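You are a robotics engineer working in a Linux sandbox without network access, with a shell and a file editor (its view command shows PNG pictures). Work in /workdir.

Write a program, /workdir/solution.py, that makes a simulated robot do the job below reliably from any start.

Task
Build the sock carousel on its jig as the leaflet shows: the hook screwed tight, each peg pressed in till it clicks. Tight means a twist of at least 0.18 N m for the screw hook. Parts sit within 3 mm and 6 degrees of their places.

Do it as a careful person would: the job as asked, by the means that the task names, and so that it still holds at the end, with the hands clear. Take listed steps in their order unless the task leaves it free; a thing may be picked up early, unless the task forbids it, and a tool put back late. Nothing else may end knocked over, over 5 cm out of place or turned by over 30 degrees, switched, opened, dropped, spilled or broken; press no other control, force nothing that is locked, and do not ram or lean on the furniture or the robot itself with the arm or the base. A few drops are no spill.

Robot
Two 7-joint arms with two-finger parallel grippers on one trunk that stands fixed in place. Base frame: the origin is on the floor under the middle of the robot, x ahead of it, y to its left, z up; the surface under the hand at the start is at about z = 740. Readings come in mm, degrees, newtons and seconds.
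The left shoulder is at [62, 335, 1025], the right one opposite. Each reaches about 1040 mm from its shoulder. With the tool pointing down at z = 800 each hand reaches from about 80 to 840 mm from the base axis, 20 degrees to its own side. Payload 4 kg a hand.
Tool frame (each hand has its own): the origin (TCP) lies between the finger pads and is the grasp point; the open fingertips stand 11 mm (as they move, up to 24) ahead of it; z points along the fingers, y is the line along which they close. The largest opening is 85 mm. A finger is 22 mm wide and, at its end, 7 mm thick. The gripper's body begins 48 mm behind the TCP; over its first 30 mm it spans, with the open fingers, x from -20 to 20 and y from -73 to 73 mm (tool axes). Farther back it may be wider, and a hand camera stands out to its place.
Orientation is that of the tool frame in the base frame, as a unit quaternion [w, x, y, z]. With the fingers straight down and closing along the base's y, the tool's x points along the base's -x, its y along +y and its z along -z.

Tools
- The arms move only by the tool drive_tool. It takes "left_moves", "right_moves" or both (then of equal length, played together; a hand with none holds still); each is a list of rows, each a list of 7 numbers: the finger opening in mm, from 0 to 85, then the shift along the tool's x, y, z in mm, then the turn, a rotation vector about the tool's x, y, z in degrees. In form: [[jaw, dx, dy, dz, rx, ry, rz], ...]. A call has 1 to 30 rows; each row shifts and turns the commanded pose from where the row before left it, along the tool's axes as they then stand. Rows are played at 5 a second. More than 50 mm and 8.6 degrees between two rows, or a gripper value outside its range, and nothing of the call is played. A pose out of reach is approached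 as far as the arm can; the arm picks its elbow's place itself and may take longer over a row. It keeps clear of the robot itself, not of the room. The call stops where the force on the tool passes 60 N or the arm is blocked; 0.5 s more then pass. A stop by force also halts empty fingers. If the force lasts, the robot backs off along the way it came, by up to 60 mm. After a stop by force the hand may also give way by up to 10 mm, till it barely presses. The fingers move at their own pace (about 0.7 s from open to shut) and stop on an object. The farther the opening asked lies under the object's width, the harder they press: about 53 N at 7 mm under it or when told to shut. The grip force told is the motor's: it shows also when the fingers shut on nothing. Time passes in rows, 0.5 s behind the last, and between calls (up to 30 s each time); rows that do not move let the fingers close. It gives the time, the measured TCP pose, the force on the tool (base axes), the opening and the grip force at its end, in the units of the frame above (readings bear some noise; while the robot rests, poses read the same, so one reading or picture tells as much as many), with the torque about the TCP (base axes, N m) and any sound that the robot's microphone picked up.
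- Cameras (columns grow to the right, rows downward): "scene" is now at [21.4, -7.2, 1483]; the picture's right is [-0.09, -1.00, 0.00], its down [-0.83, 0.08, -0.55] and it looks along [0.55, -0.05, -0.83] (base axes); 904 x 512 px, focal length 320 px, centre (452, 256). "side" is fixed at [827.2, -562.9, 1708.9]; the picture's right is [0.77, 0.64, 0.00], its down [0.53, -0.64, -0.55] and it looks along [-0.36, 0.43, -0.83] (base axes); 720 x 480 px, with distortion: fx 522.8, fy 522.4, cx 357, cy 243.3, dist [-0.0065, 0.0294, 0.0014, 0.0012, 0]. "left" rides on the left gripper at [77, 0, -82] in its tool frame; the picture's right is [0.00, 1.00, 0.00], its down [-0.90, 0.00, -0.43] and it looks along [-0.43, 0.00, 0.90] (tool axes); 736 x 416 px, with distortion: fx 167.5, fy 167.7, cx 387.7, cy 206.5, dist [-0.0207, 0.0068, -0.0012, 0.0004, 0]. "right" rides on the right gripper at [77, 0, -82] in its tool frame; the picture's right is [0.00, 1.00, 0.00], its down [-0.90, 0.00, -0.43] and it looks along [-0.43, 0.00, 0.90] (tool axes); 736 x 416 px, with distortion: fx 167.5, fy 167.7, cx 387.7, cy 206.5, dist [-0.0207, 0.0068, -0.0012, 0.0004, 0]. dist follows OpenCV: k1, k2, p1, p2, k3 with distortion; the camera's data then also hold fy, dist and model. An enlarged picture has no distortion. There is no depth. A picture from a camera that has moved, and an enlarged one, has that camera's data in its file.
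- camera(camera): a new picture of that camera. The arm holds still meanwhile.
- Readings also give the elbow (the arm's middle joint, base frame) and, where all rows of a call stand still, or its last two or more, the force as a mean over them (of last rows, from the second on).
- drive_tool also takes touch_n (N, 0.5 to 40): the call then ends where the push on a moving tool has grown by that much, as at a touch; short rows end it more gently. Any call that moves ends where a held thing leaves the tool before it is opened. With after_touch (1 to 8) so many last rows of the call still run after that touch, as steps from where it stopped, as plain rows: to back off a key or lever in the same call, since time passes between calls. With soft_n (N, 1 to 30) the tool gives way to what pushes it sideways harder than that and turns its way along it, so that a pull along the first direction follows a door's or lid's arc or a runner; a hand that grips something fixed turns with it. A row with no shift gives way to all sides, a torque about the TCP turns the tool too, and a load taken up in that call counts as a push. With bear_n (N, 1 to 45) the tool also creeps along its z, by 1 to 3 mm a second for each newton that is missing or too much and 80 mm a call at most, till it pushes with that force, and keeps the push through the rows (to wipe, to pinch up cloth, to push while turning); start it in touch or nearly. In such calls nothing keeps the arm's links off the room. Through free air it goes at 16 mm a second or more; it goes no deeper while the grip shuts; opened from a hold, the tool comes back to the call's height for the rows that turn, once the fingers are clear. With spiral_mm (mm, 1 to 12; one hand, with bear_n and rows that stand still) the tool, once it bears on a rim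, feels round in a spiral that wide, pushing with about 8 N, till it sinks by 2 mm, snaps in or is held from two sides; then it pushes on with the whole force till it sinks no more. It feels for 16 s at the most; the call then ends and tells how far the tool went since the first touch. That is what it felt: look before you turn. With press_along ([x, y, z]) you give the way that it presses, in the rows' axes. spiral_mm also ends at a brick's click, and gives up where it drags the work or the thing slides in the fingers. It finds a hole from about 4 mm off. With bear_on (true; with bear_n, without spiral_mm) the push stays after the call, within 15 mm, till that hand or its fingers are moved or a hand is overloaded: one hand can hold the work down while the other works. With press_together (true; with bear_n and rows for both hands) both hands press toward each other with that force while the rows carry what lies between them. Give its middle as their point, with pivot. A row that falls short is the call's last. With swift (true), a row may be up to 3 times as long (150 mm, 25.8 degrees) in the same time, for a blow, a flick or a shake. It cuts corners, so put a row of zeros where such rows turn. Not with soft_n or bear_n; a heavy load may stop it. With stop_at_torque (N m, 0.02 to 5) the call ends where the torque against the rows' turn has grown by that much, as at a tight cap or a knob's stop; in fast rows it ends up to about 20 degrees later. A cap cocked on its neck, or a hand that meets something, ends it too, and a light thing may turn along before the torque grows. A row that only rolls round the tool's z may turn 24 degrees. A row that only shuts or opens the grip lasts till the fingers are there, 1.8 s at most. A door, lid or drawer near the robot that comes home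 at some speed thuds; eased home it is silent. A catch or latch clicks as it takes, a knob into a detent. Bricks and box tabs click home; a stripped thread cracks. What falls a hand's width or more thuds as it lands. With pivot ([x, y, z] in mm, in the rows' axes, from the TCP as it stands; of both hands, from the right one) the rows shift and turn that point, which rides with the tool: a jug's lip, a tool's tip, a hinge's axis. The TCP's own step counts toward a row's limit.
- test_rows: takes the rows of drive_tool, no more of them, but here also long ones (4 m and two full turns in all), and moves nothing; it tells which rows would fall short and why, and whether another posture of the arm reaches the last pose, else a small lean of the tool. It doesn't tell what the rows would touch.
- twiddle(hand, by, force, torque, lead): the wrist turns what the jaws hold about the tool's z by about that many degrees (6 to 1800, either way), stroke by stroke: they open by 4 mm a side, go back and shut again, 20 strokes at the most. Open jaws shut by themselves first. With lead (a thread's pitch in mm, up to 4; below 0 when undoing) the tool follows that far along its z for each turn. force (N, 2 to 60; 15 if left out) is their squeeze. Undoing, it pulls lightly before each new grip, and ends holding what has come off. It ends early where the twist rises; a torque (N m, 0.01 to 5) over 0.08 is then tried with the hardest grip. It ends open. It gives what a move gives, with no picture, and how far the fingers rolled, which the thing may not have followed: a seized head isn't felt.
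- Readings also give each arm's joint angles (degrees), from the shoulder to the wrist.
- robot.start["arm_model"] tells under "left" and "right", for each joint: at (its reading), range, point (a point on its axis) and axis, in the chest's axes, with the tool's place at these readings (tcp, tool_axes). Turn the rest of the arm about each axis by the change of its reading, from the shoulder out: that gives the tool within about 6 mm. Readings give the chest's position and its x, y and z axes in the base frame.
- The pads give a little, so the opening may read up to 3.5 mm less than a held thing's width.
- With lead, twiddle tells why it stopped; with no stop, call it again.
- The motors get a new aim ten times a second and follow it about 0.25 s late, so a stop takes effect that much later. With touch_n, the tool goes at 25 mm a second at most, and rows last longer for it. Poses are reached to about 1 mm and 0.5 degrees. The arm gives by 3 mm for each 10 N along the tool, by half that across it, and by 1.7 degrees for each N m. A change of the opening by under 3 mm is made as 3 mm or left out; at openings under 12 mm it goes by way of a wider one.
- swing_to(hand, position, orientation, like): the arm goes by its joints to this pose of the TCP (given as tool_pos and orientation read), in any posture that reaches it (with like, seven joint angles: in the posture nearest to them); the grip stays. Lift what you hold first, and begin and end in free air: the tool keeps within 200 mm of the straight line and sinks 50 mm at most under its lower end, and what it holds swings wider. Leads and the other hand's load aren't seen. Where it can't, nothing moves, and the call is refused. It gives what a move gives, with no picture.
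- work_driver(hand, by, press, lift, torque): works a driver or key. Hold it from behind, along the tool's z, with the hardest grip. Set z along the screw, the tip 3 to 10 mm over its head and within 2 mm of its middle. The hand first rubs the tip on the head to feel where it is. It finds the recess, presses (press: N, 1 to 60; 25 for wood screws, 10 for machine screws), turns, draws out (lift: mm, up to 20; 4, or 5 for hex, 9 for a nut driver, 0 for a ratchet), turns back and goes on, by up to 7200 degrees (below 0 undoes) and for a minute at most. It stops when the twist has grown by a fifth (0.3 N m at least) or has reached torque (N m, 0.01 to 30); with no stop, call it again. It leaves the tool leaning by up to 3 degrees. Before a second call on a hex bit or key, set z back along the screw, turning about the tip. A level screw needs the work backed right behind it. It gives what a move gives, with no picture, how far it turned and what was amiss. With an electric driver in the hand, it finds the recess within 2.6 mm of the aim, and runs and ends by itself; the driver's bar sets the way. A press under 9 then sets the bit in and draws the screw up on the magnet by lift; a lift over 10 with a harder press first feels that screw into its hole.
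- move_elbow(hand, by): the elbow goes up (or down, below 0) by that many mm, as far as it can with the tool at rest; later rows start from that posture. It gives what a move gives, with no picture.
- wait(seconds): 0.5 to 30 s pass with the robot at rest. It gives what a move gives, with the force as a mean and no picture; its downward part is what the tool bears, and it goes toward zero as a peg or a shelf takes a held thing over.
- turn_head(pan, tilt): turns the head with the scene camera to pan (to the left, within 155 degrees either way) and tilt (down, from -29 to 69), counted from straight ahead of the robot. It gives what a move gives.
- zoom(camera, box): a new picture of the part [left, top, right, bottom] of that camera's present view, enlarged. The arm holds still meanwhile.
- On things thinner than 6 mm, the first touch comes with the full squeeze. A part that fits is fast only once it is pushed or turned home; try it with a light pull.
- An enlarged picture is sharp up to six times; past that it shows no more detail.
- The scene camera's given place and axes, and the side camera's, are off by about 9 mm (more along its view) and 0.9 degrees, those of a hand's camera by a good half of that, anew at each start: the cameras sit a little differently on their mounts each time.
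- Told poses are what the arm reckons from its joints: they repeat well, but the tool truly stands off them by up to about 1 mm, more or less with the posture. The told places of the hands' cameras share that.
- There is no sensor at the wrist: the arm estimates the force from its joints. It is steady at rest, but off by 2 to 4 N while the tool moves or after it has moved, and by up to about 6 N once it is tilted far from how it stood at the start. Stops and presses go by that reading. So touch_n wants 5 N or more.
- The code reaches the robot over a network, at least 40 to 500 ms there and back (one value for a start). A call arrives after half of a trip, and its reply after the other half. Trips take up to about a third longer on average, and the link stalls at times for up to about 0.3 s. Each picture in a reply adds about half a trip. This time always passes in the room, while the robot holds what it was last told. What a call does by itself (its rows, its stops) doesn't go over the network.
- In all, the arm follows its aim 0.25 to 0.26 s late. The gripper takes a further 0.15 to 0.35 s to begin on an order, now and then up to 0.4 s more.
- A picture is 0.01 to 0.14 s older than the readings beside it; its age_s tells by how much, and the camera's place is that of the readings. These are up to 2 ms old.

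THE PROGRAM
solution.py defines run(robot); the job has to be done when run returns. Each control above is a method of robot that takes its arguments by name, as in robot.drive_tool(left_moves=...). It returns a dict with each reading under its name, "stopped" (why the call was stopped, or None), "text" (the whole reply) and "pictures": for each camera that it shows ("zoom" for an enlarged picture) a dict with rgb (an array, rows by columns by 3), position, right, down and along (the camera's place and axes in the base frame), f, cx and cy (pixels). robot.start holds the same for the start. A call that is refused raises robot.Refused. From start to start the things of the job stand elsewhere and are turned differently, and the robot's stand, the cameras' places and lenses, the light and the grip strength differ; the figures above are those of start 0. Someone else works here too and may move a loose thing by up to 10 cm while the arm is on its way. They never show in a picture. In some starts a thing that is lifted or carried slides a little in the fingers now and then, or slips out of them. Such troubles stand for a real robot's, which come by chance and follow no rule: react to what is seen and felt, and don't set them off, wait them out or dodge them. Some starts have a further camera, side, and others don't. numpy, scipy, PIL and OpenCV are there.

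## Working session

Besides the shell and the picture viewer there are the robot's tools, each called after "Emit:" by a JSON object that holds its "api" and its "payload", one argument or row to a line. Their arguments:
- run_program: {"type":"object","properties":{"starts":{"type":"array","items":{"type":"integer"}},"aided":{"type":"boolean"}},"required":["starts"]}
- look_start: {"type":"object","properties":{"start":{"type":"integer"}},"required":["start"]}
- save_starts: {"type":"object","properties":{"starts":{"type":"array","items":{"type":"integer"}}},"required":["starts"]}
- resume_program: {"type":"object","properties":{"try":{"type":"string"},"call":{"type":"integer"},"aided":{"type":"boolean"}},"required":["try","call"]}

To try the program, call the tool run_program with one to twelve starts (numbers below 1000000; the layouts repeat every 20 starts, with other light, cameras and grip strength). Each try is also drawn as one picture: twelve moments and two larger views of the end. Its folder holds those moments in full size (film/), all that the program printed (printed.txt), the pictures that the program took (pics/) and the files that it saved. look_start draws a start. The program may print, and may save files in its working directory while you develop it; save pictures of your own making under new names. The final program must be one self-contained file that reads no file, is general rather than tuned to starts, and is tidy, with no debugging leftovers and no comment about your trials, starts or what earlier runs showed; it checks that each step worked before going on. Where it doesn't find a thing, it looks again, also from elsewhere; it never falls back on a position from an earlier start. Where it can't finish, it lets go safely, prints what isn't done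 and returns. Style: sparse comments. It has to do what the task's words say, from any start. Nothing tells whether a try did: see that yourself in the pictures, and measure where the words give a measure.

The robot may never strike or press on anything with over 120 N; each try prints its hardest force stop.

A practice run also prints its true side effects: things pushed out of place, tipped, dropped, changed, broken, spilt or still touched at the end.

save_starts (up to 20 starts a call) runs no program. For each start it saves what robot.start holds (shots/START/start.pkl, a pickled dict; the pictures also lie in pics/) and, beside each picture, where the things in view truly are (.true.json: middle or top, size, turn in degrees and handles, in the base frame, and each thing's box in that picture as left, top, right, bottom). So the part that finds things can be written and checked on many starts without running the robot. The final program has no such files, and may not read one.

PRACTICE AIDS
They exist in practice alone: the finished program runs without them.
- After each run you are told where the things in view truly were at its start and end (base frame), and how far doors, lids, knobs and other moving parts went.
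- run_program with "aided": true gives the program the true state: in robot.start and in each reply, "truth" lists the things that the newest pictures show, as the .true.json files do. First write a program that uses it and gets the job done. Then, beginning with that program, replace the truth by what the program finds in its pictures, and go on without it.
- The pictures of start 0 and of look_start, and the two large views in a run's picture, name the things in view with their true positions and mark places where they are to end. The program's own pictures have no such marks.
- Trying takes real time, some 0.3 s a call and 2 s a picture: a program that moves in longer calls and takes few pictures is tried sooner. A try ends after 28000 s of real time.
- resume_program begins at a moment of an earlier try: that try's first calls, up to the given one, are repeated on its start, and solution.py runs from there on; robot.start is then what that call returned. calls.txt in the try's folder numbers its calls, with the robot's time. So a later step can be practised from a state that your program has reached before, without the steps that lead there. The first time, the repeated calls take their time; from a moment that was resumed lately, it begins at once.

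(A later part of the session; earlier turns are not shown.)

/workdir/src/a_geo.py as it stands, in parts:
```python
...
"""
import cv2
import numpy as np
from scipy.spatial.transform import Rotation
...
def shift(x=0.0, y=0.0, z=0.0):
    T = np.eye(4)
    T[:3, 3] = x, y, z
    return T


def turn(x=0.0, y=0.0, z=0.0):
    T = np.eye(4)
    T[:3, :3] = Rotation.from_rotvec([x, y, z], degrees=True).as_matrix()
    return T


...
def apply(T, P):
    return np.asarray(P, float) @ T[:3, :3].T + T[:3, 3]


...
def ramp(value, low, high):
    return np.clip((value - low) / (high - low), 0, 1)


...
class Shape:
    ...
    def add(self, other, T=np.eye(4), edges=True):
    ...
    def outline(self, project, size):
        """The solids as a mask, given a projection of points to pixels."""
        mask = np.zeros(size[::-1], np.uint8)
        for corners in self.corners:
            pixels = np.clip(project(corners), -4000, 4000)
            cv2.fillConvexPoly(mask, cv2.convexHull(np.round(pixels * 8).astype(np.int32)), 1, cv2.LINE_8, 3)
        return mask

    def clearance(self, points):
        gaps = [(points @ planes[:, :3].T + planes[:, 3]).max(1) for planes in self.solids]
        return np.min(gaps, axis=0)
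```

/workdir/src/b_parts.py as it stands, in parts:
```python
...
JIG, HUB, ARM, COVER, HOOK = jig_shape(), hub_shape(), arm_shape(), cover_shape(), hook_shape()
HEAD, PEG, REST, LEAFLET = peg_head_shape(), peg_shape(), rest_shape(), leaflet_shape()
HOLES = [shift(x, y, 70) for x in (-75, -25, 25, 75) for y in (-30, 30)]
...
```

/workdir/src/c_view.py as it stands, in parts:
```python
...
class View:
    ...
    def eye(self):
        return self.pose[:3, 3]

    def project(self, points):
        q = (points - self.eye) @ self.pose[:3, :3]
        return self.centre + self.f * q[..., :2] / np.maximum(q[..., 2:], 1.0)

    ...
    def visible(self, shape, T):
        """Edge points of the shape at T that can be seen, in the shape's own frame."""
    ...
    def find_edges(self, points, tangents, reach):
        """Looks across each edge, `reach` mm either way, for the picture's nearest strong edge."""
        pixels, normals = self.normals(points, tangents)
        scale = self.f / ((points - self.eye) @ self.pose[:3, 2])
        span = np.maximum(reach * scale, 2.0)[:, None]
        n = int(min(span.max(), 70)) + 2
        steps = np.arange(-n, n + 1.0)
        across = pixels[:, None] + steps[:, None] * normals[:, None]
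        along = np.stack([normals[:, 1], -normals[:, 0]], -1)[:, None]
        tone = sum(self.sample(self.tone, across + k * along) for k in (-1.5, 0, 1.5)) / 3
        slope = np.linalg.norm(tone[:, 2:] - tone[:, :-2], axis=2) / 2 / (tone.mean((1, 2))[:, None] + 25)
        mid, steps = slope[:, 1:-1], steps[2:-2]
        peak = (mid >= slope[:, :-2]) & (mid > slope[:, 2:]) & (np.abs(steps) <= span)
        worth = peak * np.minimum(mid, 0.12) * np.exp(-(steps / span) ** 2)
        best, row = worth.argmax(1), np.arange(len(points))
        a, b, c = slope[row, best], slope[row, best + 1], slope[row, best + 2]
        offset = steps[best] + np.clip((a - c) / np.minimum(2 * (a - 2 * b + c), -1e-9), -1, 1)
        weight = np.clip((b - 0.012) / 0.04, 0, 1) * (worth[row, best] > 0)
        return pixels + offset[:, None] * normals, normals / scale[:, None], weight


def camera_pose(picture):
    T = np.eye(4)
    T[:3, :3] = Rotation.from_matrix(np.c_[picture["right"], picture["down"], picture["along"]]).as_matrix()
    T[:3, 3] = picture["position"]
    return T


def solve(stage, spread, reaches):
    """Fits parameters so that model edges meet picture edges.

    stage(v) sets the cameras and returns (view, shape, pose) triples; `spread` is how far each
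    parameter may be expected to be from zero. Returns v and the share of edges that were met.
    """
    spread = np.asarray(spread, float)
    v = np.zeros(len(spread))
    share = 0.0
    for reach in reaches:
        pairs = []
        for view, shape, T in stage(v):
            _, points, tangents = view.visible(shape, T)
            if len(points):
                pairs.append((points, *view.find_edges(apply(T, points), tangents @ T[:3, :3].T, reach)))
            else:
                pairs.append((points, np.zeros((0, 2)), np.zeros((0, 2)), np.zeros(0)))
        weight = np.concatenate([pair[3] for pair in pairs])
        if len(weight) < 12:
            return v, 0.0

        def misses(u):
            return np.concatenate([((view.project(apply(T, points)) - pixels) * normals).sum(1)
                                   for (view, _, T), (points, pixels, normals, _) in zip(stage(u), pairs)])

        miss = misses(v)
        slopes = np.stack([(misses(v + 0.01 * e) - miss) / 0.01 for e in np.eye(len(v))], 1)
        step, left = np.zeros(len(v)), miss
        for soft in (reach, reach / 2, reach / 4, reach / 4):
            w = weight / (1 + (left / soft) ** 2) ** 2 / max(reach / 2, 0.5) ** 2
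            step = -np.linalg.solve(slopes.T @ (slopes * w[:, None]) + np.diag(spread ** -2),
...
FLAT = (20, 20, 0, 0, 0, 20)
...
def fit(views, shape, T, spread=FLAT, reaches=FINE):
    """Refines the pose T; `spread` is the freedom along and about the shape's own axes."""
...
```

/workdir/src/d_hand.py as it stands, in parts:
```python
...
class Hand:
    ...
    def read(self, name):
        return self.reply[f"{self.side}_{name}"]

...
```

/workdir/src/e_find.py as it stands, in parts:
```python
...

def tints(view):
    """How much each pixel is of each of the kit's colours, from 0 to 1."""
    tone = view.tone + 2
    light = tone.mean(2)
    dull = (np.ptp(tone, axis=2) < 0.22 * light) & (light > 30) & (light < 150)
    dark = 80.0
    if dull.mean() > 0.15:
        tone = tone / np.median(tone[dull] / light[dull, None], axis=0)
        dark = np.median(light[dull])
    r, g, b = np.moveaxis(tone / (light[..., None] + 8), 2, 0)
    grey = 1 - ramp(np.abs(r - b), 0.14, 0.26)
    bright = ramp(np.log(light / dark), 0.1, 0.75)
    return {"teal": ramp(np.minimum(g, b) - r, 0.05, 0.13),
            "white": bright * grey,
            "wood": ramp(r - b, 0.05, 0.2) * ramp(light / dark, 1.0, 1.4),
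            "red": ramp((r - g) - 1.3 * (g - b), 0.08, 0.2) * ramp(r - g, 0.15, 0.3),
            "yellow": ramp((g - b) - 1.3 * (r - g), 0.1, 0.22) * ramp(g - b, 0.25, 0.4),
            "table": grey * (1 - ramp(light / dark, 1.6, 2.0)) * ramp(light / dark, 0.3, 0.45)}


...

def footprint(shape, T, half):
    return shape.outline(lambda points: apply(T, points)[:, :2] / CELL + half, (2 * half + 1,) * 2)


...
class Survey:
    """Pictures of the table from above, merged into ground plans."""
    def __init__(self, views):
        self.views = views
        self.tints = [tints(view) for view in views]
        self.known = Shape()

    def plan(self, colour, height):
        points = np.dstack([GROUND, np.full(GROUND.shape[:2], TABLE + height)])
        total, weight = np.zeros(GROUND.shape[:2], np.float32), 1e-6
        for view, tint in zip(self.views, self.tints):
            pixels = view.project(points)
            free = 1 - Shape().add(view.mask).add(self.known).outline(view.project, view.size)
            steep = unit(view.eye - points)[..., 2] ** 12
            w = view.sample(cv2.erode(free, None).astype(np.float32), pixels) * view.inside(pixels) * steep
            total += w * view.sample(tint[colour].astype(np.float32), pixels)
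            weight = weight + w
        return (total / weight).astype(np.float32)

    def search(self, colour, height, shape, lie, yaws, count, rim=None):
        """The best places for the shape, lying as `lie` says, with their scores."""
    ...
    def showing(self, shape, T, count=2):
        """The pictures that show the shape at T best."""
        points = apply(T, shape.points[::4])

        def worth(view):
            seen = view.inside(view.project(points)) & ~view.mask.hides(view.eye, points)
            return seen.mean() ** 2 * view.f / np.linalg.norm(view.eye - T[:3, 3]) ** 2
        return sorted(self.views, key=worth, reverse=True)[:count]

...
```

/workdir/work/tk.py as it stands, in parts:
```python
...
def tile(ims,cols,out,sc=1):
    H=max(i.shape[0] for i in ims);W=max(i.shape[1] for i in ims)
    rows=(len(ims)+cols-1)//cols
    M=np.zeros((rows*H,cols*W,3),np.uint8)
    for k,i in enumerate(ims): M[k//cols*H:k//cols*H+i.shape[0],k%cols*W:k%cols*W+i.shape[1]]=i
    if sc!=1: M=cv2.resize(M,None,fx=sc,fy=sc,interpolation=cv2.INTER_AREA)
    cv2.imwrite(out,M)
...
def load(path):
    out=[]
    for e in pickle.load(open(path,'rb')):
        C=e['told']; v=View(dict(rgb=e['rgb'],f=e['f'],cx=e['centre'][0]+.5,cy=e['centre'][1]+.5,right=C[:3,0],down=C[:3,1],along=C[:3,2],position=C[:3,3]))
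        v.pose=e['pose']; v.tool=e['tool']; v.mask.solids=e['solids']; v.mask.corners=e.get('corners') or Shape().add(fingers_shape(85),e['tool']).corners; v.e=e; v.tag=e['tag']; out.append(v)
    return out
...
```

View /workdir/work/m0.png

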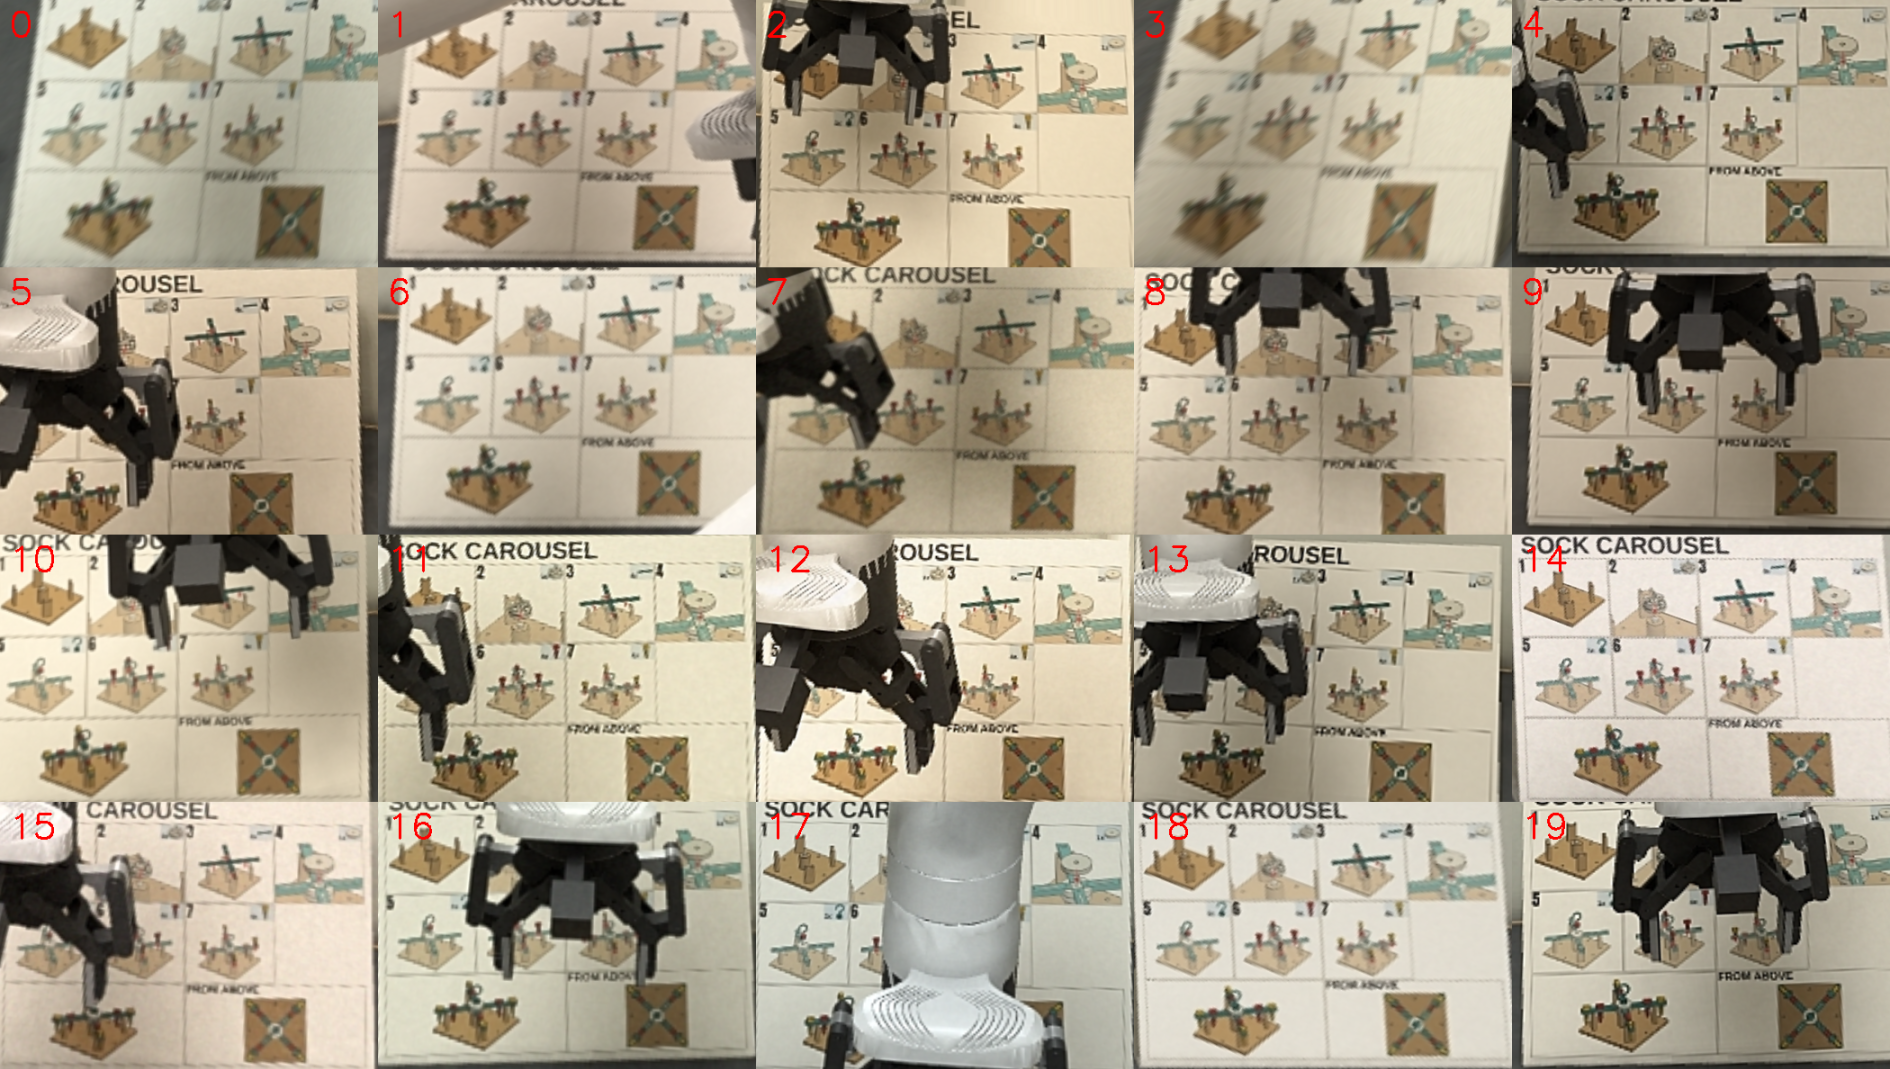

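```bash
cd /workdir && cat > work/t4.py <<'EOF'
import sys,time; sys.path.insert(0,'work')
from tk import *
J=pickle.load(open('work/layouts.pkl','rb'))
HL=shift(x=-35,z=14.4)@turn(y=96)@turn(z=73); HM=shift(x=-35,z=14.4)@turn(y=96)@turn(z=-73)
ims=[]
for s in range(20):
    vs=load(glob.glob(f'runs/02[01]_start{s}/log.pkl')[0]); j,r,l,tr=J[s]
    S=Survey([vs[k] for k in (0,1,4,5)]); S.known.add(LEAFLET,l).add(REST,r).add(JIG,j)
    t0=time.time()
    a=S.search('teal',12,ARM,np.eye(4),range(0,180,4),6)
    for sc,T in a[:4]: S.known.add(ARM,T)
    h=sorted(S.search('teal',10,HOOK,HL,range(0,360,10),2)+S.search('teal',10,HOOK,HM,range(0,360,10),2),key=lambda c:-c[0])
    w=S.search('white',14,COVER,np.eye(4),[0],4)
    def err(T,n): return round(min([np.linalg.norm(T[:2,3]-t['centre'][:2]) for t in tr if n in t['name']]+[999]))
    print(s,'arm',[(round(sc,2),err(T,'arm')) for sc,T in a],'hook',[(round(sc,2),err(T@shift(z=40),'hook')) for sc,T in h],'white',[(round(sc,2),err(T,'hub')) for sc,T in w],round(time.time()-t0,1))
    if s<12:
        def crop(T,shape,r=60):
            v=S.showing(shape,T)[0]; c=v.project(apply(T,shape.points.mean(0))); return cv2.resize(cv2.getRectSubPix(v.rgb[:,:,::-1].copy(),(2*r,2*r),tuple(c.tolist())),(160,160),interpolation=cv2.INTER_CUBIC)
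        ims+=[crop(a[0][1],ARM),crop(a[3][1],ARM),crop(h[0][1],HOOK,40),crop(w[0][1],COVER,35),crop(w[1][1],COVER,35)]
tile(ims,10,'work/m0.png')
EOF
python work/t4.py | sed 's/np.float64//g'
```

```text
0 arm [((0.93), 8), ((0.84), 12), ((0.84), 5), ((0.8), 11), ((0.35), 441), ((0.34), 85)] hook [((0.9), 8), ((0.79), 8), ((0.44), 16), ((0.41), 64)] white [((0.95), 6), ((0.68), 5), ((0.35), 414), ((0.3), 333)] 2.2
1 arm [((0.93), 6), ((0.89), 12), ((0.88), 10), ((0.83), 8), ((0.34), 63), ((0.34), 708)] hook [((0.94), 6), ((0.82), 6), ((0.38), 62), ((0.38), 20)] white [((0.93), 5), ((0.73), 7), ((0.36), 690), ((0.33), 614)] 2.2
2 arm [((0.93), 3), ((0.9), 5), ((0.85), 7), ((0.72), 4), ((0.35), 628), ((0.34), 92)] hook [((0.92), 6), ((0.79), 6), ((0.44), 28), ((0.42), 67)] white [((0.77), 6), ((0.76), 10), ((0.46), 481), ((0.39), 999)] 2.2
3 arm [((0.95), 3), ((0.92), 4), ((0.91), 4), ((0.9), 2), ((0.34), 41), ((0.32), 404)] hook [((0.78), 4), ((0.69), 4), ((0.4), 28), ((0.38), 63)] white [((0.97), 1), ((0.69), 0), ((0.37), 330), ((0.32), 259)] 2.1
4 arm [((0.94), 8), ((0.93), 7), ((0.88), 7), ((0.87), 9), ((0.41), 587), ((0.34), 61)] hook [((0.86), 9), ((0.77), 9), ((0.46), 58), ((0.45), 58)] white [((0.95), 11), ((0.76), 9), ((0.33), 282), ((0.23), 254)] 2.1
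5 arm [((0.94), 10), ((0.92), 7), ((0.92), 8), ((0.9), 11), ((0.39), 59), ((0.32), 89)] hook [((0.62), 4), ((0.56), 5), ((0.36), 49), ((0.35), 57)] white [((0.95), 6), ((0.54), 4), ((0.47), 900), ((0.39), 560)] 1.8
6 arm [((0.94), 8), ((0.93), 8), ((0.91), 7), ((0.84), 12), ((0.35), 524), ((0.32), 94)] hook [((0.87), 4), ((0.76), 5), ((0.39), 23), ((0.38), 59)] white [((0.87), 12), ((0.62), 8), ((0.34), 645), ((0.29), 490)] 1.7
7 arm [((0.92), 3), ((0.91), 3), ((0.9), 0), ((0.89), 6), ((0.35), 90), ((0.34), 88)] hook [((0.73), 2), ((0.68), 2), ((0.43), 60), ((0.42), 62)] white [((0.92), 2), ((0.79), 2), ((0.53), 813), ((0.4), 585)] 1.9
8 arm [((0.92), 5), ((0.91), 5), ((0.9), 4), ((0.72), 5), ((0.39), 435), ((0.35), 85)] hook [((0.87), 13), ((0.77), 13), ((0.44), 75), ((0.43), 76)] white [((0.92), 11), ((0.68), 12), ((0.4), 567), ((0.39), 484)] 1.9
9 arm [((0.95), 7), ((0.89), 5), ((0.89), 11), ((0.88), 4), ((0.33), 87), ((0.32), 97)] hook [((0.81), 5), ((0.71), 5), ((0.39), 28), ((0.37), 36)] white [((0.72), 8), ((0.59), 12), ((0.39), 328), ((0.38), 205)] 2.5
10 arm [((0.92), 12), ((0.9), 12), ((0.9), 12), ((0.89), 14), ((0.33), 103), ((0.31), 104)] hook [((0.6), 6), ((0.5), 6), ((0.37), 21), ((0.32), 45)] white [((0.79), 8), ((0.73), 5), ((0.51), 717), ((0.45), 413)] 2.0
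11 arm [((0.91), 7), ((0.82), 7), ((0.77), 8), ((0.74), 11), ((0.38), 647), ((0.33), 95)] hook [((0.85), 2), ((0.73), 2), ((0.45), 23), ((0.42), 62)] white [((0.95), 3), ((0.61), 10), ((0.36), 471), ((0.27), 385)] 1.7
12 arm [((0.92), 2), ((0.89), 4), ((0.89), 3), ((0.86), 2), ((0.39), 90), ((0.37), 83)] hook [((0.81), 5), ((0.73), 5), ((0.41), 67), ((0.41), 65)] white [((0.89), 12), ((0.66), 4), ((0.36), 335), ((0.26), 287)] 1.6
13 arm [((0.93), 2), ((0.87), 4), ((0.85), 5), ((0.77), 4), ((0.35), 572), ((0.34), 74)] hook [((0.9), 11), ((0.81), 11), ((0.43), 73), ((0.43), 73)] white [((0.95), 10), ((0.62), 6), ((0.35), 485), ((0.32), 614)] 1.9
14 arm [((0.93), 3), ((0.92), 0), ((0.87), 5), ((0.81), 6), ((0.38), 46), ((0.37), 89)] hook [((0.88), 5), ((0.78), 4), ((0.42), 21), ((0.42), 58)] white [((0.89), 8), ((0.71), 6), ((0.36), 752), ((0.25), 686)] 1.7
15 arm [((0.93), 4), ((0.92), 5), ((0.91), 4), ((0.86), 3), ((0.35), 35), ((0.35), 605)] hook [((0.87), 4), ((0.76), 4), ((0.44), 61), ((0.42), 61)] white [((0.95), 4), ((0.81), 3), ((0.32), 335), ((0.27), 247)] 2.0
16 arm [((0.95), 2), ((0.93), 0), ((0.92), 1), ((0.82), 2), ((0.41), 91), ((0.39), 59)] hook [((0.69), 2), ((0.62), 2), ((0.38), 65), ((0.38), 64)] white [((0.82), 3), ((0.81), 5), ((0.39), 481), ((0.31), 430)] 2.0
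17 arm [((0.91), 7), ((0.88), 9), ((0.86), 8), ((0.81), 6), ((0.38), 339), ((0.33), 37)] hook [((0.76), 3), ((0.68), 3), ((0.41), 61), ((0.4), 61)] white [((0.93), 7), ((0.81), 8), ((0.42), 782), ((0.41), 491)] 2.0
18 arm [((0.98), 4), ((0.9), 4), ((0.88), 8), ((0.83), 10), ((0.33), 94), ((0.32), 93)] hook [((0.59), 15), ((0.52), 15), ((0.29), 65), ((0.28), 63)] white [((0.79), 13), ((0.64), 15), ((0.41), 488), ((0.33), 408)] 2.0
19 arm [((0.95), 4), ((0.92), 5), ((0.9), 4), ((0.89), 3), ((0.45), 93), ((0.36), 38)] hook [((0.84), 6), ((0.72), 6), ((0.44), 23), ((0.38), 50)] white [((0.85), 3), ((0.71), 4), ((0.36), 500), ((0.34), 449)] 2.0
```

View /workdir/work/m0.png

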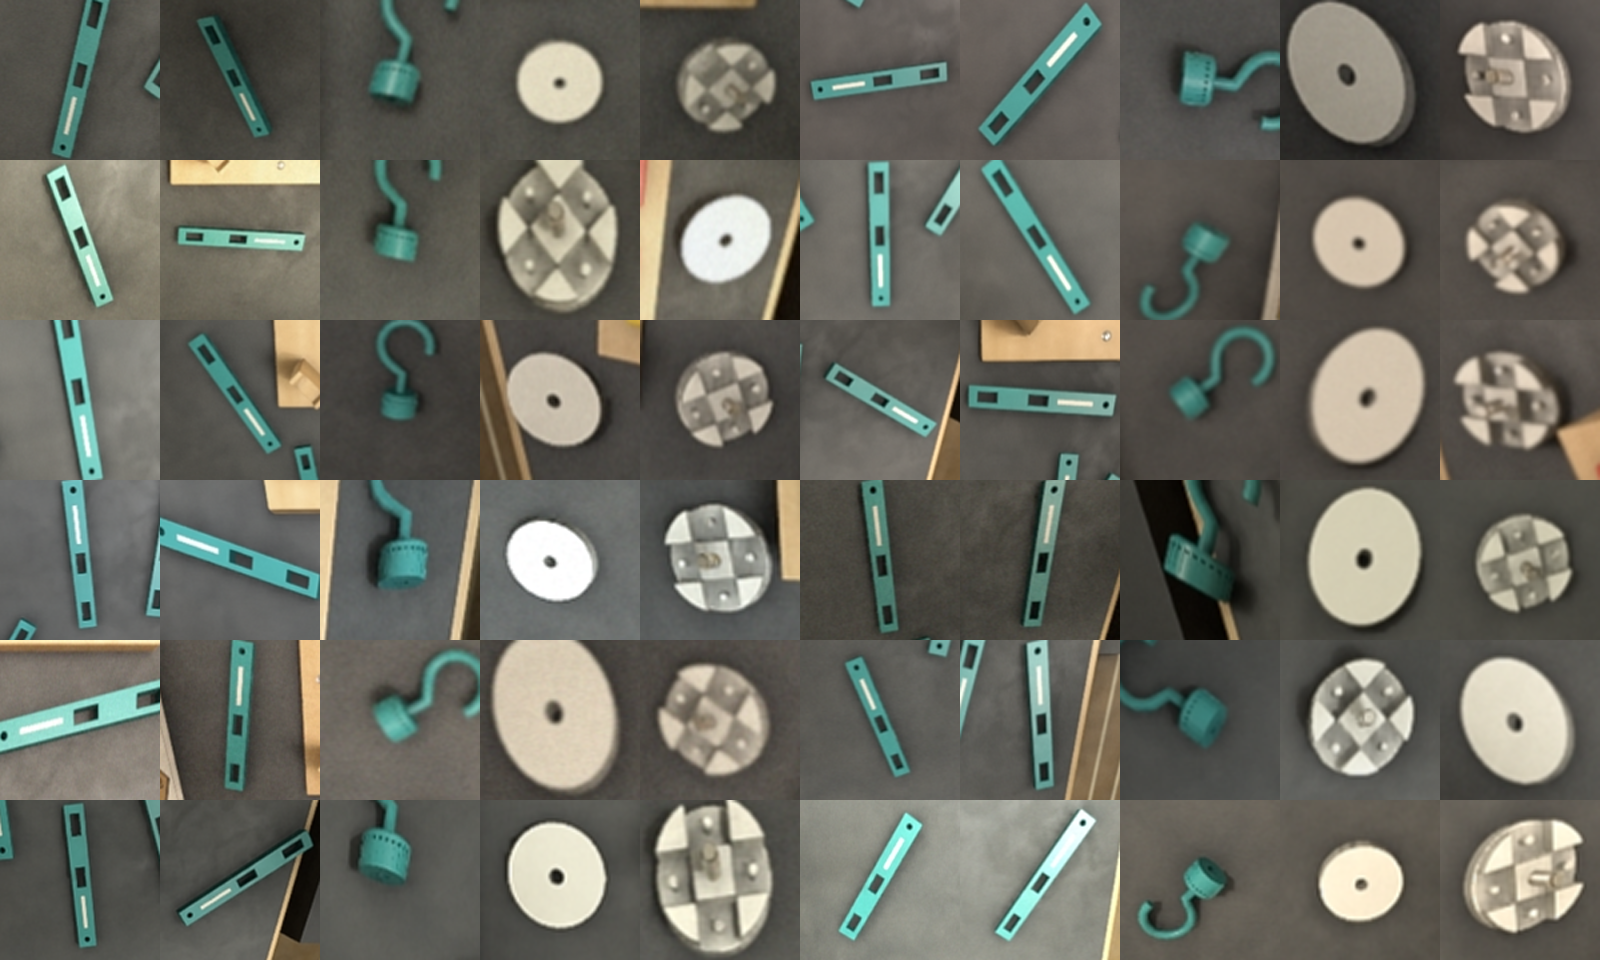

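```bash
cd /workdir && python - <<'EOF'
import re
p='src/a_geo.py'; s=open(p).read()
s=s.replace('''    def clearance(self, points):
        gaps = [(points @ planes[:, :3].T + planes[:, 3]).max(1) for planes in self.solids]
        return np.min(gaps, axis=0)
''','''    def clearance(self, points, most=40.0):
        """About how far each point stands off the solids."""
        gaps = np.full(len(points), most)
        low, high = points.min(0) - most, points.max(0) + most
        for planes, corners in zip(self.solids, self.corners):
            if (corners.max(0) > low).all() and (corners.min(0) < high).all():
                gaps = np.minimum(gaps, (planes[:, :3] @ points.T + planes[:, 3:]).max(0))
        return gaps

    def extent(self, T):
        return apply(T, np.vstack(self.corners))
''')
open(p,'w').write(s)

p='src/c_view.py'; s=open(p).read()
s=s.replace('''        return pixels + offset[:, None] * normals, normals / scale[:, None], weight

''','''        return pixels + offset[:, None] * normals, normals / scale[:, None], weight

    def region(self, shape, T):
        own = shape.outline(lambda points: self.project(apply(T, points)), self.size)
        return (own > 0) & (self.mask.outline(self.project, self.size) == 0)

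    def explained(self, shape, T):
        """The share of the picture's edges within the shape's outline that the shape accounts for."""
        own = self.region(shape, T)
        _, points, tangents = self.visible(shape, T)
        drawn = np.ones(own.shape, np.uint8)
        for along in np.linspace(-0.8, 0.8, 7):
            u, v = np.round(self.project(apply(T, points + along * tangents))).astype(int).T
            drawn[np.clip(v, 0, self.size[1] - 1), np.clip(u, 0, self.size[0] - 1)] = 0
        scale = self.f / np.linalg.norm(T[:3, 3] - self.eye)
        near = cv2.distanceTransform(drawn, cv2.DIST_L2, 3) < 1.6 + 0.7 * scale
        strength = self.contrast[own]
        return (strength * near[own]).sum() / max(strength.sum(), 1e-6)

    @cached_property
    def contrast(self):
        slope = np.linalg.norm(np.dstack(np.gradient(self.tone, axis=(0, 1))), axis=2)
        return ramp(slope / (cv2.blur(self.tone.mean(2), (9, 9)) + 25), 0.02, 0.06)

    @cached_property
    def tints(self):
        """How much each pixel is of each of the kit's colours, from 0 to 1."""
        tone = self.tone + 2
        light = tone.mean(2)
        dull = (np.ptp(tone, axis=2) < 0.22 * light) & (light > 30) & (light < 150)
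        dark = 80.0
        if dull.mean() > 0.15:
            tone = tone / np.median(tone[dull] / light[dull, None], axis=0)
            dark = np.median(light[dull])
        r, g, b = np.moveaxis(tone / (light[..., None] + 8), 2, 0)
        grey = 1 - ramp(np.abs(r - b), 0.14, 0.26)
        return {"teal": ramp(np.minimum(g, b) - r, 0.05, 0.13),
                "white": grey * ramp(np.log(light / dark), 0.1, 0.75),
                "wood": ramp(r - b, 0.05, 0.2) * ramp(light / dark, 1.0, 1.4),
                "red": ramp((r - g) - 1.3 * (g - b), 0.08, 0.2) * ramp(r - g, 0.15, 0.3),
                "yellow": ramp((g - b) - 1.3 * (r - g), 0.1, 0.22) * ramp(g - b, 0.25, 0.4)}

    def colour_share(self, shape, T, colour):
        own = self.region(shape, T)
        return self.tints[colour][own].mean() if own.sum() > 20 else 0.0

''')
open(p,'w').write(s)
p='src/a_geo.py'; s=open(p).read()
s=s.replace('import cv2\n','from functools import cached_property\n\nimport cv2\n',1)
open(p,'w').write(s)
p='src/e_find.py'; s=open(p).read()
a=s.index('def tints(view)'); b=s.index('def footprint')
s=s[:a]+s[b:]
s=s.replace('        self.tints = [tints(view) for view in views]\n','').replace('for view, tint in zip(self.views, self.tints):','for view in self.views:').replace('tint[colour]','view.tints[colour]')
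open(p,'w').write(s)
EOF
cat > work/t5.py <<'EOF'
import sys,time; sys.path.insert(0,'work')
from tk import *
J=pickle.load(open('work/layouts.pkl','rb'))
HL=shift(x=-35,z=14.4)@turn(y=96)@turn(z=73); HM=shift(x=-35,z=14.4)@turn(y=96)@turn(z=-73)
def sc(S,shape,T):
    v=S.showing(shape,T,1); T,sh=fit(v,shape,T,FLAT,(8,6,4,3,2,2)); return round(float(sh),2),round(float(v[0].explained(shape,T)),2)
for s in range(20):
    vs=load(glob.glob(f'runs/02[01]_start{s}/log.pkl')[0]); j,r,l,tr=J[s]
    S=Survey([vs[k] for k in (0,1,4,5)]); S.known.add(LEAFLET,l).add(REST,r).add(JIG,j)
    t0=time.time()
    a=S.search('teal',12,ARM,np.eye(4),range(0,180,4),5)
    for _,T in a[:4]: S.known.add(ARM,T)
    h=S.search('teal',10,HOOK,HL,range(0,360,10),1)+S.search('teal',10,HOOK,HM,range(0,360,10),1)
    w=S.search('white',14,COVER,np.eye(4),[0],3)
    print(s,'arm',[sorted([sc(S,ARM,T),sc(S,ARM,T@turn(z=180))])[::-1] for _,T in a[2:]],'hook',[sc(S,HOOK,T) for _,T in h])
    print('    white',[(sc(S,COVER,T),max(sc(S,HUB,T@turn(z=k)) for k in (0,22,45,67))) for _,T in w],[round(max(S.showing(HEAD,r@H)[0].colour_share(HEAD,r@H,c) for c in('red','yellow')),1).item() for H in HOLES])
EOF
python work/t5.py | sed 's/np.float64//g; s/0\./\./g; s/, /,/g'
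```

```text
0 arm [[(.93,.91),(.75,.72)],[(.79,.98),(.6,.9)],[(.17,.73),(.17,.72)]] hook [(.57,.73),(.55,.73)]/workdir/src/e_find.py:60: RuntimeWarning: Mean of empty slice.
  return seen.mean() ** 2 * view.f / np.linalg.norm(view.eye - T[:3, 3]) ** 2
numpy/_core/_methods.py:144: RuntimeWarning: invalid value encountered in scalar divide
  ret = ret.dtype.type(ret / rcount)
Traceback (most recent call last):
  File "/workdir/work/t5.py", line 16, in <module>
    print('    white',[(sc(S,COVER,T),max(sc(S,HUB,T@turn(z=k)) for k in (0,22,45,67))) for _,T in w],[round(max(S.showing(HEAD,r@H)[0].colour_share(HEAD,r@H,c) for c in('red','yellow')),1).item() for H in HOLES])
                                                                                                       ^^^^^^^^^^^^^^^^^^^^^^^^^^^^^^^^^^^^^^^^^^^^^^^^^^^^^^^^^^^^^^^^^^^^^^^^^^^^^^^^^^^^^^^^^^^
AttributeError: 'float' object has no attribute 'item'
```

```bash
cd /workdir && sed -i 's/points = apply(T, shape.points\[::4\])/points = apply(T, np.vstack([shape.points, shape.cores])[::4])/' src/e_find.py && sed -i 's/round(max(S.showing(HEAD,r@H)\[0\].colour_share(HEAD,r@H,c) for c in(.red.,.yellow.)),1).item()/round(float(max(S.showing(HEAD,r@H)[0].colour_share(HEAD,r@H,c) for c in("red","yellow"))),1)/' work/t5.py && python work/t5.py | sed 's/np.float64//g; s/0\./\./g; s/, /,/g'
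```

```text
0 arm [[(.93,.91),(.75,.72)],[(.79,.98),(.6,.9)],[(.17,.73),(.17,.72)]] hook [(.57,.73),(.55,.73)]
    white [((.75,.98),(.26,.95)),((.51,.41),(.65,.95)),((.0,1.0),(.0,1.0))] [.9,.9,.9,.9,.9,.9,.9,.9]
1 arm [[(.89,.86),(.69,.71)],[(.66,.89),(.5,.73)],[(.21,.74),(.19,.84)]] hook [(.72,.75),(.64,.75)]
    white [((.9,.99),(.3,.85)),((.52,.36),(.68,.92)),((.08,.2),(.15,.81))] [.8,.9,.8,.8,.8,.9,.9,.9]
2 arm [[(.81,.97),(.67,.9)],[(.75,.97),(.57,.88)],[(.18,.73),(.17,.84)]] hook [(.72,.81),(.61,.79)]
    white [((.61,.27),(.69,.81)),((.72,.95),(.25,.94)),((.17,.47),(.15,.72))] [.9,.9,.9,.9,.5,.8,.9,.9]
3 arm [[(.74,.93),(.53,.81)],[(.79,.92),(.55,.77)],[(.21,.88),(.19,.77)]] hook [(.64,.82),(.55,.82)]
    white [((.51,.96),(.22,.93)),((.36,.41),(.65,.95)),((.0,.0),(.0,.0))] [.9,.9,.8,.9,.8,.9,.9,.8]
4 arm [[(.74,.94),(.51,.79)],[(.73,.96),(.53,.85)],[(.18,.86),(.14,.85)]] hook [(.59,.91),(.51,.91)]
    white [((.69,1.0),(.24,.93)),((.57,.39),(.65,.95)),((.0,.0),(.0,1.0))] [.8,.8,.9,.9,.9,.9,.9,1.0]
5 arm [[(.79,.97),(.55,.87)],[(1.0,.96),(.73,.78)],[(.35,.77),(.34,.77)]] hook [(.34,.8),(.4,.82)]
    white [((.73,.95),(.25,.84)),((.33,.39),(.56,.96)),((.21,.58),(.12,.88))] [.9,.8,.9,.9,.9,.9,.9,.9]
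6 arm [[(.98,.98),(.78,.87)],[(.92,.94),(.7,.74)],[(.2,.75),(.17,.72)]] hook [(.79,.7),(.71,.69)]
    white [((.74,.99),(.24,.96)),((.58,.35),(.74,.91)),((.07,.26),(.14,.81))] [.7,.6,.9,.9,.9,.9,.9,1.0]
7 arm [[(.67,.9),(.5,.73)],[(.93,.97),(.68,.86)],[(.39,.86),(.38,.99)]] hook [(.49,.6),(.35,.57)]
    white [((.85,.98),(.28,.85)),((.61,.37),(.67,.94)),((.17,.65),(.13,.89))] [.9,.9,1.0,.9,.9,.9,.9,.9]
8 arm [[(.79,.93),(.55,.81)],[(.78,.96),(.53,.82)],[(.18,.69),(.16,.8)]] hook [(.48,.82),(.47,.82)]
    white [((.56,.95),(.24,.82)),((.43,.34),(.61,.91)),((.13,.73),(.11,.78))] [.4,.3,.7,.7,.3,.9,.9,.9]
9 arm [[(.66,.94),(.5,.8)],[(.67,.96),(.51,.84)],[(.28,.68),(.26,.77)]] hook [(.49,.74),(.43,.73)]
    white [((.73,.31),(.75,.81)),((.75,.93),(.21,.86)),((.04,.21),(.13,.82))] [.8,.8,.8,.8,.8,.8,.8,.8]
10 arm [[(.78,.94),(.52,.78)],[(.88,.96),(.7,.85)],[(.29,.83),(.29,.73)]] hook [(.31,.63),(.22,.59)]
    white [((.98,1.0),(.37,.89)),((.69,.29),(.71,.82)),((.18,.66),(.11,.9))] [.6,.6,.5,.6,.5,.5,.4,.5]
11 arm [[(.48,.67),(.45,.63)],[(.71,.96),(.5,.88)],[(.13,.85),(.12,.86)]] hook [(.64,.84),(.61,.85)]
    white [((.54,.98),(.22,.96)),((.41,.38),(.63,.95)),((.0,.0),(.0,.0))] [.8,1.0,.8,.9,.8,.8,.7,.8]
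12 arm [[(.83,.99),(.61,.89)],[(.85,.99),(.65,.92)],[(.29,.82),(.27,.8)]] hook [(.59,.82),(.51,.82)]
    white [((.74,.97),(.21,.9)),((.61,.27),(.77,.86)),((.1,.58),(.09,.96))] [.6,.5,.9,.8,.9,.8,.8,.9]
13 arm [[(.75,.98),(.5,.85)],[(.68,.94),(.5,.9)],[(.24,.75),(.22,.78)]] hook [(.56,.83),(.52,.83)]
    white [((.82,.99),(.27,.91)),((.54,.37),(.65,.94)),((.22,.77),(.15,.88))] [1.0,.9,.9,.9,.8,.8,.9,.8]
14 arm [[(.7,.97),(.51,.85)],[(.94,.92),(.72,.74)],[(.28,.84),(.24,.8)]] hook [(.72,.76),(.63,.76)]
    white [((.85,1.0),(.27,.9)),((.57,.43),(.71,.96)),((.0,.0),(.0,.0))] [.9,.9,.9,.9,.9,1.0,.8,.8]
15 arm [[(.74,.95),(.52,.81)],[(.97,.92),(.73,.71)],[(.22,.82),(.2,.81)]] hook [(.68,.76),(.56,.73)]
    white [((.54,.97),(.24,.98)),((.63,.37),(.68,.95)),((.0,.0),(.0,.0))] [.9,.9,1.0,1.0,.9,1.0,.9,.9]
16 arm [[(.92,.96),(.73,.82)],[(.92,.9),(.74,.71)],[(.37,.69),(.36,.69)]] hook [(.58,.86),(.42,.85)]
    white [((.77,.96),(.25,.88)),((.58,.31),(.62,.84)),((.0,.0),(.0,.0))] [.9,.9,.9,.9,.9,1.0,.9,.9]
17 arm [[(.95,.9),(.71,.72)],[(.55,.93),(.4,.83)],[(.22,.73),(.17,.73)]] hook [(.62,.77),(.47,.75)]
    white [((.62,.97),(.35,.89)),((.51,.3),(.75,.82)),((.16,.57),(.11,.86))] [.8,.9,.8,.9,.7,.8,.8,.7]
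18 arm [[(.69,.97),(.5,.85)],[(.76,.92),(.58,.83)],[(.33,.8),(.31,.99)]] hook [(.46,.58),(.45,.61)]
    white [((.9,.35),(.8,.88)),((.85,.97),(.24,.92)),((.0,1.0),(.01,1.0))] [.9,.8,.9,.8,.8,.8,.8,.7]
19 arm [[(.69,.94),(.55,.76)],[(.71,.95),(.51,.79)],[(.37,.82),(.26,.84)]] hook [(.51,.85),(.42,.85)]
    white [((.81,.99),(.26,.86)),((.58,.32),(.68,.9)),((.21,.48),(.16,.73))] [.9,.9,.9,.9,.9,.9,.8,.8]
```

```bash
cd /workdir && ls runs/016_start0 runs/019_start0; sed -n '/^def snd/,$p' runs/016_start0/*.py | cut -c1-260 | head -40; cut -c1-200 runs/016_start0/printed.txt | head -70
```

```text
runs/016_start0:
calls.txt
film
film.png
pics
printed.txt
solution.py

runs/019_start0:
calls.txt
film
film.png
log.pkl
p0b.png
p0c.png
pics
printed.txt
solution.py
def snd(L): return [l for l in L.reply['text'].split('\n') if 'sound' in l]
def run(robot):
    L,R=setup(robot); L.jaw=0
    x0=L.pose[:3,3].copy(); show(L)
    for k in range(4):
        L.drive([[0,0,0,1.5,0,0,0]]+[[0]*7]); show(L,'down')
    L.drive([[0,0,0,.4,0,0,22.5]]*12); show(L,'first'); tr(robot)
    L.drive([[0,0,0,-1,0,0,0]]); show(L,'relax')
    for k in range(20):
        L.drive([[62,0,0,0,0,0,0]]); show(L,'  open')
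        L.drive([[62,0,0,0,0,0,-22.5]]*8)
        L.grip(0); show(L,'  regrip')
        L.drive([[0,0,0,.65/15,0,0,12]]*15,stop_at_torque=.3)
        show(L,'turn'); print('   ',L.pose[:3,3]-x0,heading(L.pose@FLIP),snd(L))
        if k%2 or L.reply['stopped']: tr(robot)
        if L.reply['stopped']: break
    for k in range(3):
        L.drive([[0,0,0,0,0,0,1]]*2+[[0]*7]*2); show(L,'tight'); print('   ',heading(L.pose@FLIP),snd(L))
    tr(robot)
 t244.3 left [514.1  47.8 922.4] F[0.1, -0.2, -2.0] T[-0.06, 0.02, 0.27] gap 6.8 gf 52.0 j7 -125.2 stop None {}
down t246.3 left [514.1  47.6 921.2] F[0.7, 0.2, -1.4] T[-0.13, 0.13, 0.26] gap 6.8 gf 52.6 j7 -125.2 stop None {}
down t247.4 left [514.1  47.5 921.2] F[0.4, 0.4, 0.9] T[-0.1, 0.14, 0.28] gap 6.8 gf 51.8 j7 -125.2 stop None {}
down t248.6 left [514.2  47.5 921.2] F[0.1, 0.7, 2.6] T[-0.08, 0.19, 0.27] gap 6.8 gf 52.3 j7 -125.2 stop None {}
down t249.7 left [514.3  47.6 921.2] F[-0.2, -0.8, 5.5] T[0.06, 0.28, 0.28] gap 6.8 gf 51.9 j7 -125.5 stop None {}
first t254.8 left [513.1  47.7 916. ] F[-2.5, 2.6, 7.6] T[-0.2, -0.04, 0.11] gap 6.8 gf 52.5 j7 105.5 stop None {}
      truth [('carousel hub', [513.0, 50.0, 833.0], 43.0, 1), ('hub cover', [514.0, 50.0, 840.0], 23.0, 1), ('screw hook', [512.0, 48.0, 892.0], -180.0, 1)]
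relax t256.1 left [513.1  47.8 916. ] F[-2.5, 1.8, 5.8] T[-0.25, -0.02, 0.12] gap 6.8 gf 51.9 j7 105.6 stop None {}
  open t258.3 left [512.9  47.9 916. ] F[-1.4, -0.5, -1.9] T[0.07, -0.34, 0.08] gap 61.9 gf 0.1 j7 105.6 stop None {}
  regrip t264.0 left [514.   48.6 912.8] F[-0.4, -1.2, -2.1] T[-0.06, -0.15, 0.12] gap 6.8 gf 52.1 j7 -5.7 stop None {}
turn t267.8 left [513.6  48.4 912.1] F[0.5, -2.2, -1.4] T[-0.34, 0.36, 0.13] gap 6.8 gf 52.1 j7 150.5 stop None {}
    [ -0.5   0.6 -10.3] -0.22789497312387313 []
  open t269.4 left [514.   49.3 912.3] F[2.4, -1.1, -2.5] T[0.11, 0.5, 0.11] gap 62.4 gf 0.0 j7 150.3 stop None {}
  regrip t274.9 left [513.6  49.2 912.5] F[0.9, 0.1, -2.3] T[-0.27, 0.06, 0.02] gap 6.8 gf 51.4 j7 1.5 stop None {}
turn t279.9 left [513.2  48.2 912.1] F[-1.2, -3.8, -3.2] T[-0.12, -0.02, 0.08] gap 6.8 gf 52.3 j7 159.0 stop None {}
    [ -0.9   0.4 -10.3] -0.3449927202113478 []
      truth [('carousel hub', [513.0, 50.0, 833.0], 42.0, 1), ('hub cover', [514.0, 49.0, 840.0], 23.0, 1), ('screw hook', [512.0, 49.0, 891.0], -180.0, 1)]
  open t282.0 left [514.   49.2 912.7] F[0.7, -0.5, -1.1] T[0.12, 0.07, 0.07] gap 62.4 gf 0.1 j7 158.7 stop None {}
  regrip t287.3 left [514.1  48.8 912.2] F[0.4, -2.2, -2.4] T[-0.18, 0.17, 0.15] gap 6.8 gf 52.2 j7 9.7 stop None {}
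turn t291.1 left [513.5  48.5 912.1] F[1.3, -4.2, -1.5] T[-0.12, 0.34, -0.03] gap 6.8 gf 52.3 j7 169.5 stop None {}
    [ -0.6   0.7 -10.3] -0.45704850026951443 []
  open t292.8 left [514.1  49.2 912.4] F[0.3, -0.3, -2.3] T[0.13, 0.09, -0.04] gap 62.4 gf 0.2 j7 169.2 stop None {}
  regrip t298.4 left [513.9  48.9 912.7] F[0.2, -1.1, -0.4] T[-0.16, -0.01, 0.12] gap 6.8 gf 52.6 j7 9.0 stop None {}
turn t302.2 left [513.5  48.2 912.3] F[0.7, -2.2, -1.7] T[-0.45, 0.18, 0.14] gap 6.8 gf 52.2 j7 168.5 stop None {}
    [ -0.6   0.4 -10.1] -0.34373205480520624 []
      truth [('carousel hub', [513.0, 50.0, 833.0], 41.0, 1), ('hub cover', [514.0, 49.0, 840.0], 23.0, 1), ('screw hook', [513.0, 49.0, 890.0], 180.0, 1)]
  open t304.2 left [514.3  49.  912.4] F[0.8, 1.3, -1.5] T[-0.27, 0.23, 0.1] gap 61.9 gf 0.1 j7 168.0 stop None {}
  regrip t309.9 left [514.   48.9 912.4] F[2.1, -1.4, -0.3] T[-0.39, 0.32, 0.17] gap 6.8 gf 51.9 j7 8.8 stop None {}
turn t313.7 left [513.5  48.5 912. ] F[2.2, -4.5, -2.0] T[0.23, 0.31, 0.04] gap 6.8 gf 52.7 j7 167.8 stop None {}
    [ -0.6   0.7 -10.4] -0.45830833767797513 []
  open t315.5 left [514.1  48.9 912.7] F[1.6, 0.4, -3.1] T[0.07, 0.16, 0.05] gap 62.4 gf 0.1 j7 167.4 stop None {}
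  regrip t321.1 left [514.1  48.6 913. ] F[1.6, -1.4, -1.8] T[-0.04, 0.17, -0.03] gap 6.8 gf 52.5 j7 9.4 stop None {}
turn t326.4 left [513.2  48.2 912.5] F[0.2, -0.9, -0.3] T[-0.61, 0.14, 0.1] gap 6.8 gf 52.2 j7 169.5 stop None {}
    [-0.9  0.4 -9.9] -0.45704850026951443 []
      truth [('carousel hub', [513.0, 50.0, 833.0], 42.0, 1), ('hub cover', [513.0, 49.0, 840.0], 22.0, 1), ('screw hook', [512.0, 49.0, 889.0], 180.0, 1)]
  open t328.4 left [514.4  49.3 912.6] F[0.0, 1.6, -1.6] T[-0.3, -0.04, 0.08] gap 62.4 gf 0.1 j7 169.0 stop None {}
  regrip t333.8 left [513.6  48.8 912.4] F[0.8, -2.5, -1.7] T[-0.05, 0.06, 0.05] gap 6.8 gf 52.6 j7 9.1 stop None {}
turn t338.0 left [513.6  48.9 911.9] F[0.0, -2.6, -1.2] T[-0.24, 0.02, 0.16] gap 6.8 gf 52.4 j7 168.8 stop None {}
    [ -0.5   1.1 -10.5] -0.3460321959289022 []
  open t339.7 left [514.5  49.2 912.9] F[1.2, -0.8, -1.7] T[0.03, 0.12, 0.16] gap 62.4 gf 0.1 j7 168.2 stop None {}
  regrip t345.4 left [514.6  49.  912.8] F[2.2, 0.5, -2.6] T[-0.4, 0.24, 0.11] gap 6.8 gf 52.4 j7 8.5 stop None {}
turn t349.2 left [513.2  48.1 912.3] F[-3.1, -1.8, 1.2] T[-0.13, -0.02, 0.14] gap 6.8 gf 52.3 j7 167.3 stop None {}
    [ -0.9   0.3 -10.1] -0.22616614989994033 []
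      truth [('carousel hub', [513.0, 50.0, 834.0], 43.0, 2), ('hub cover', [514.0, 49.0, 840.0], 22.0, 1), ('screw hook', [513.0, 48.0, 887.0], 180.0, 2)]
  open t351.1 left [514.3  49.7 912.2] F[0.5, 0.0, 0.7] T[0.07, -0.04, 0.05] gap 61.9 gf 0.1 j7 167.0 stop None {}
  regrip t356.8 left [514.   48.9 912.3] F[-0.1, -0.7, -1.3] T[-0.24, 0.09, 0.0] gap 6.5 gf 51.9 j7 9.8 stop None {}
turn t361.3 left [514.   48.  911.9] F[-0.2, -1.8, -2.2] T[-0.41, 0.16, -0.05] gap 6.5 gf 51.3 j7 168.9 stop None {}
    [ -0.1   0.2 -10.5] -0.34073812377007867 []
  open t363.1 left [513.8  49.4 912.7] F[2.0, 1.0, -2.3] T[-0.22, 0.26, -0.01] gap 62.4 gf 0.2 j7 168.7 stop None {}
  regrip t368.7 left [513.7  49.1 912.9] F[1.4, -2.6, -1.6] T[0.06, 0.12, 0.1] gap 6.5 gf 51.9 j7 9.2 stop None {}
turn t372.4 left [514.1  49.  912.4] F[-0.3, -1.6, -0.2] T[-0.35, 0.0, 0.12] gap 6.5 gf 51.6 j7 168.7 stop None {}
    [  0.    1.2 -10. ] -0.34144909727708056 []
      truth [('carousel hub', [513.0, 50.0, 833.0], 42.0, 1), ('hub cover', [513.0, 50.0, 840.0], 21.0, 1), ('screw hook', [513.0, 49.0, 886.0], 180.0, 1)]
  open t374.4 left [514.1  49.1 912.5] F[-0.6, 0.8, -1.6] T[-0.04, 0.01, 0.02] gap 62.4 gf 0.0 j7 168.0 stop None {}
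  regrip t379.8 left [514.   49.4 912.7] F[0.9, -0.9, -2.8] T[0.15, 0.15, 0.05] gap 6.5 gf 51.3 j7 8.5 stop None {}
turn t383.8 left [513.5  49.9 912.6] F[0.2, 1.1, -3.7] T[-0.13, 0.03, -0.27] gap 6.5 gf 51.8 j7 145.9 stop stopped in row 14 (left hand): the torque grew by the amount asked; the commanded pose is now
    [-0.6  2.1 -9.8] 26.814933930350307 []
      truth [('carousel hub', [513.0, 50.0, 833.0], 42.0, 0), ('hub cover', [513.0, 49.0, 839.0], 22.0, 0), ('screw hook', [514.0, 50.0, 886.0], 27.0, 0)]
tight t385.8 left [513.7  50.2 912.6] F[0.1, 0.4, -2.1] T[-0.04, 0.02, 0.17] gap 6.5 gf 51.8 j7 147.0 stop None {}
    25.648890484940015 []
tight t387.3 left [513.5  50.1 912.6] F[-0.8, 0.1, -3.0] T[-0.07, -0.13, 0.41] gap 6.5 gf 52.5 j7 148.2 stop None {}
    24.117493483205404 []
tight t388.9 left [513.5  50.1 912.6] F[-1.3, -0.1, -3.6] T[-0.04, -0.19, 0.46] gap 6.5 gf 52.0 j7 150.0 stop None {}
    22.007280046104807 []
      truth [('carousel hub', [513.0, 50.0, 834.0], 41.0, 0), ('hub cover', [513.0, 50.0, 840.0], 21.0, 0), ('screw hook', [514.0, 50.0, 886.0], 23.0, 0)]
```

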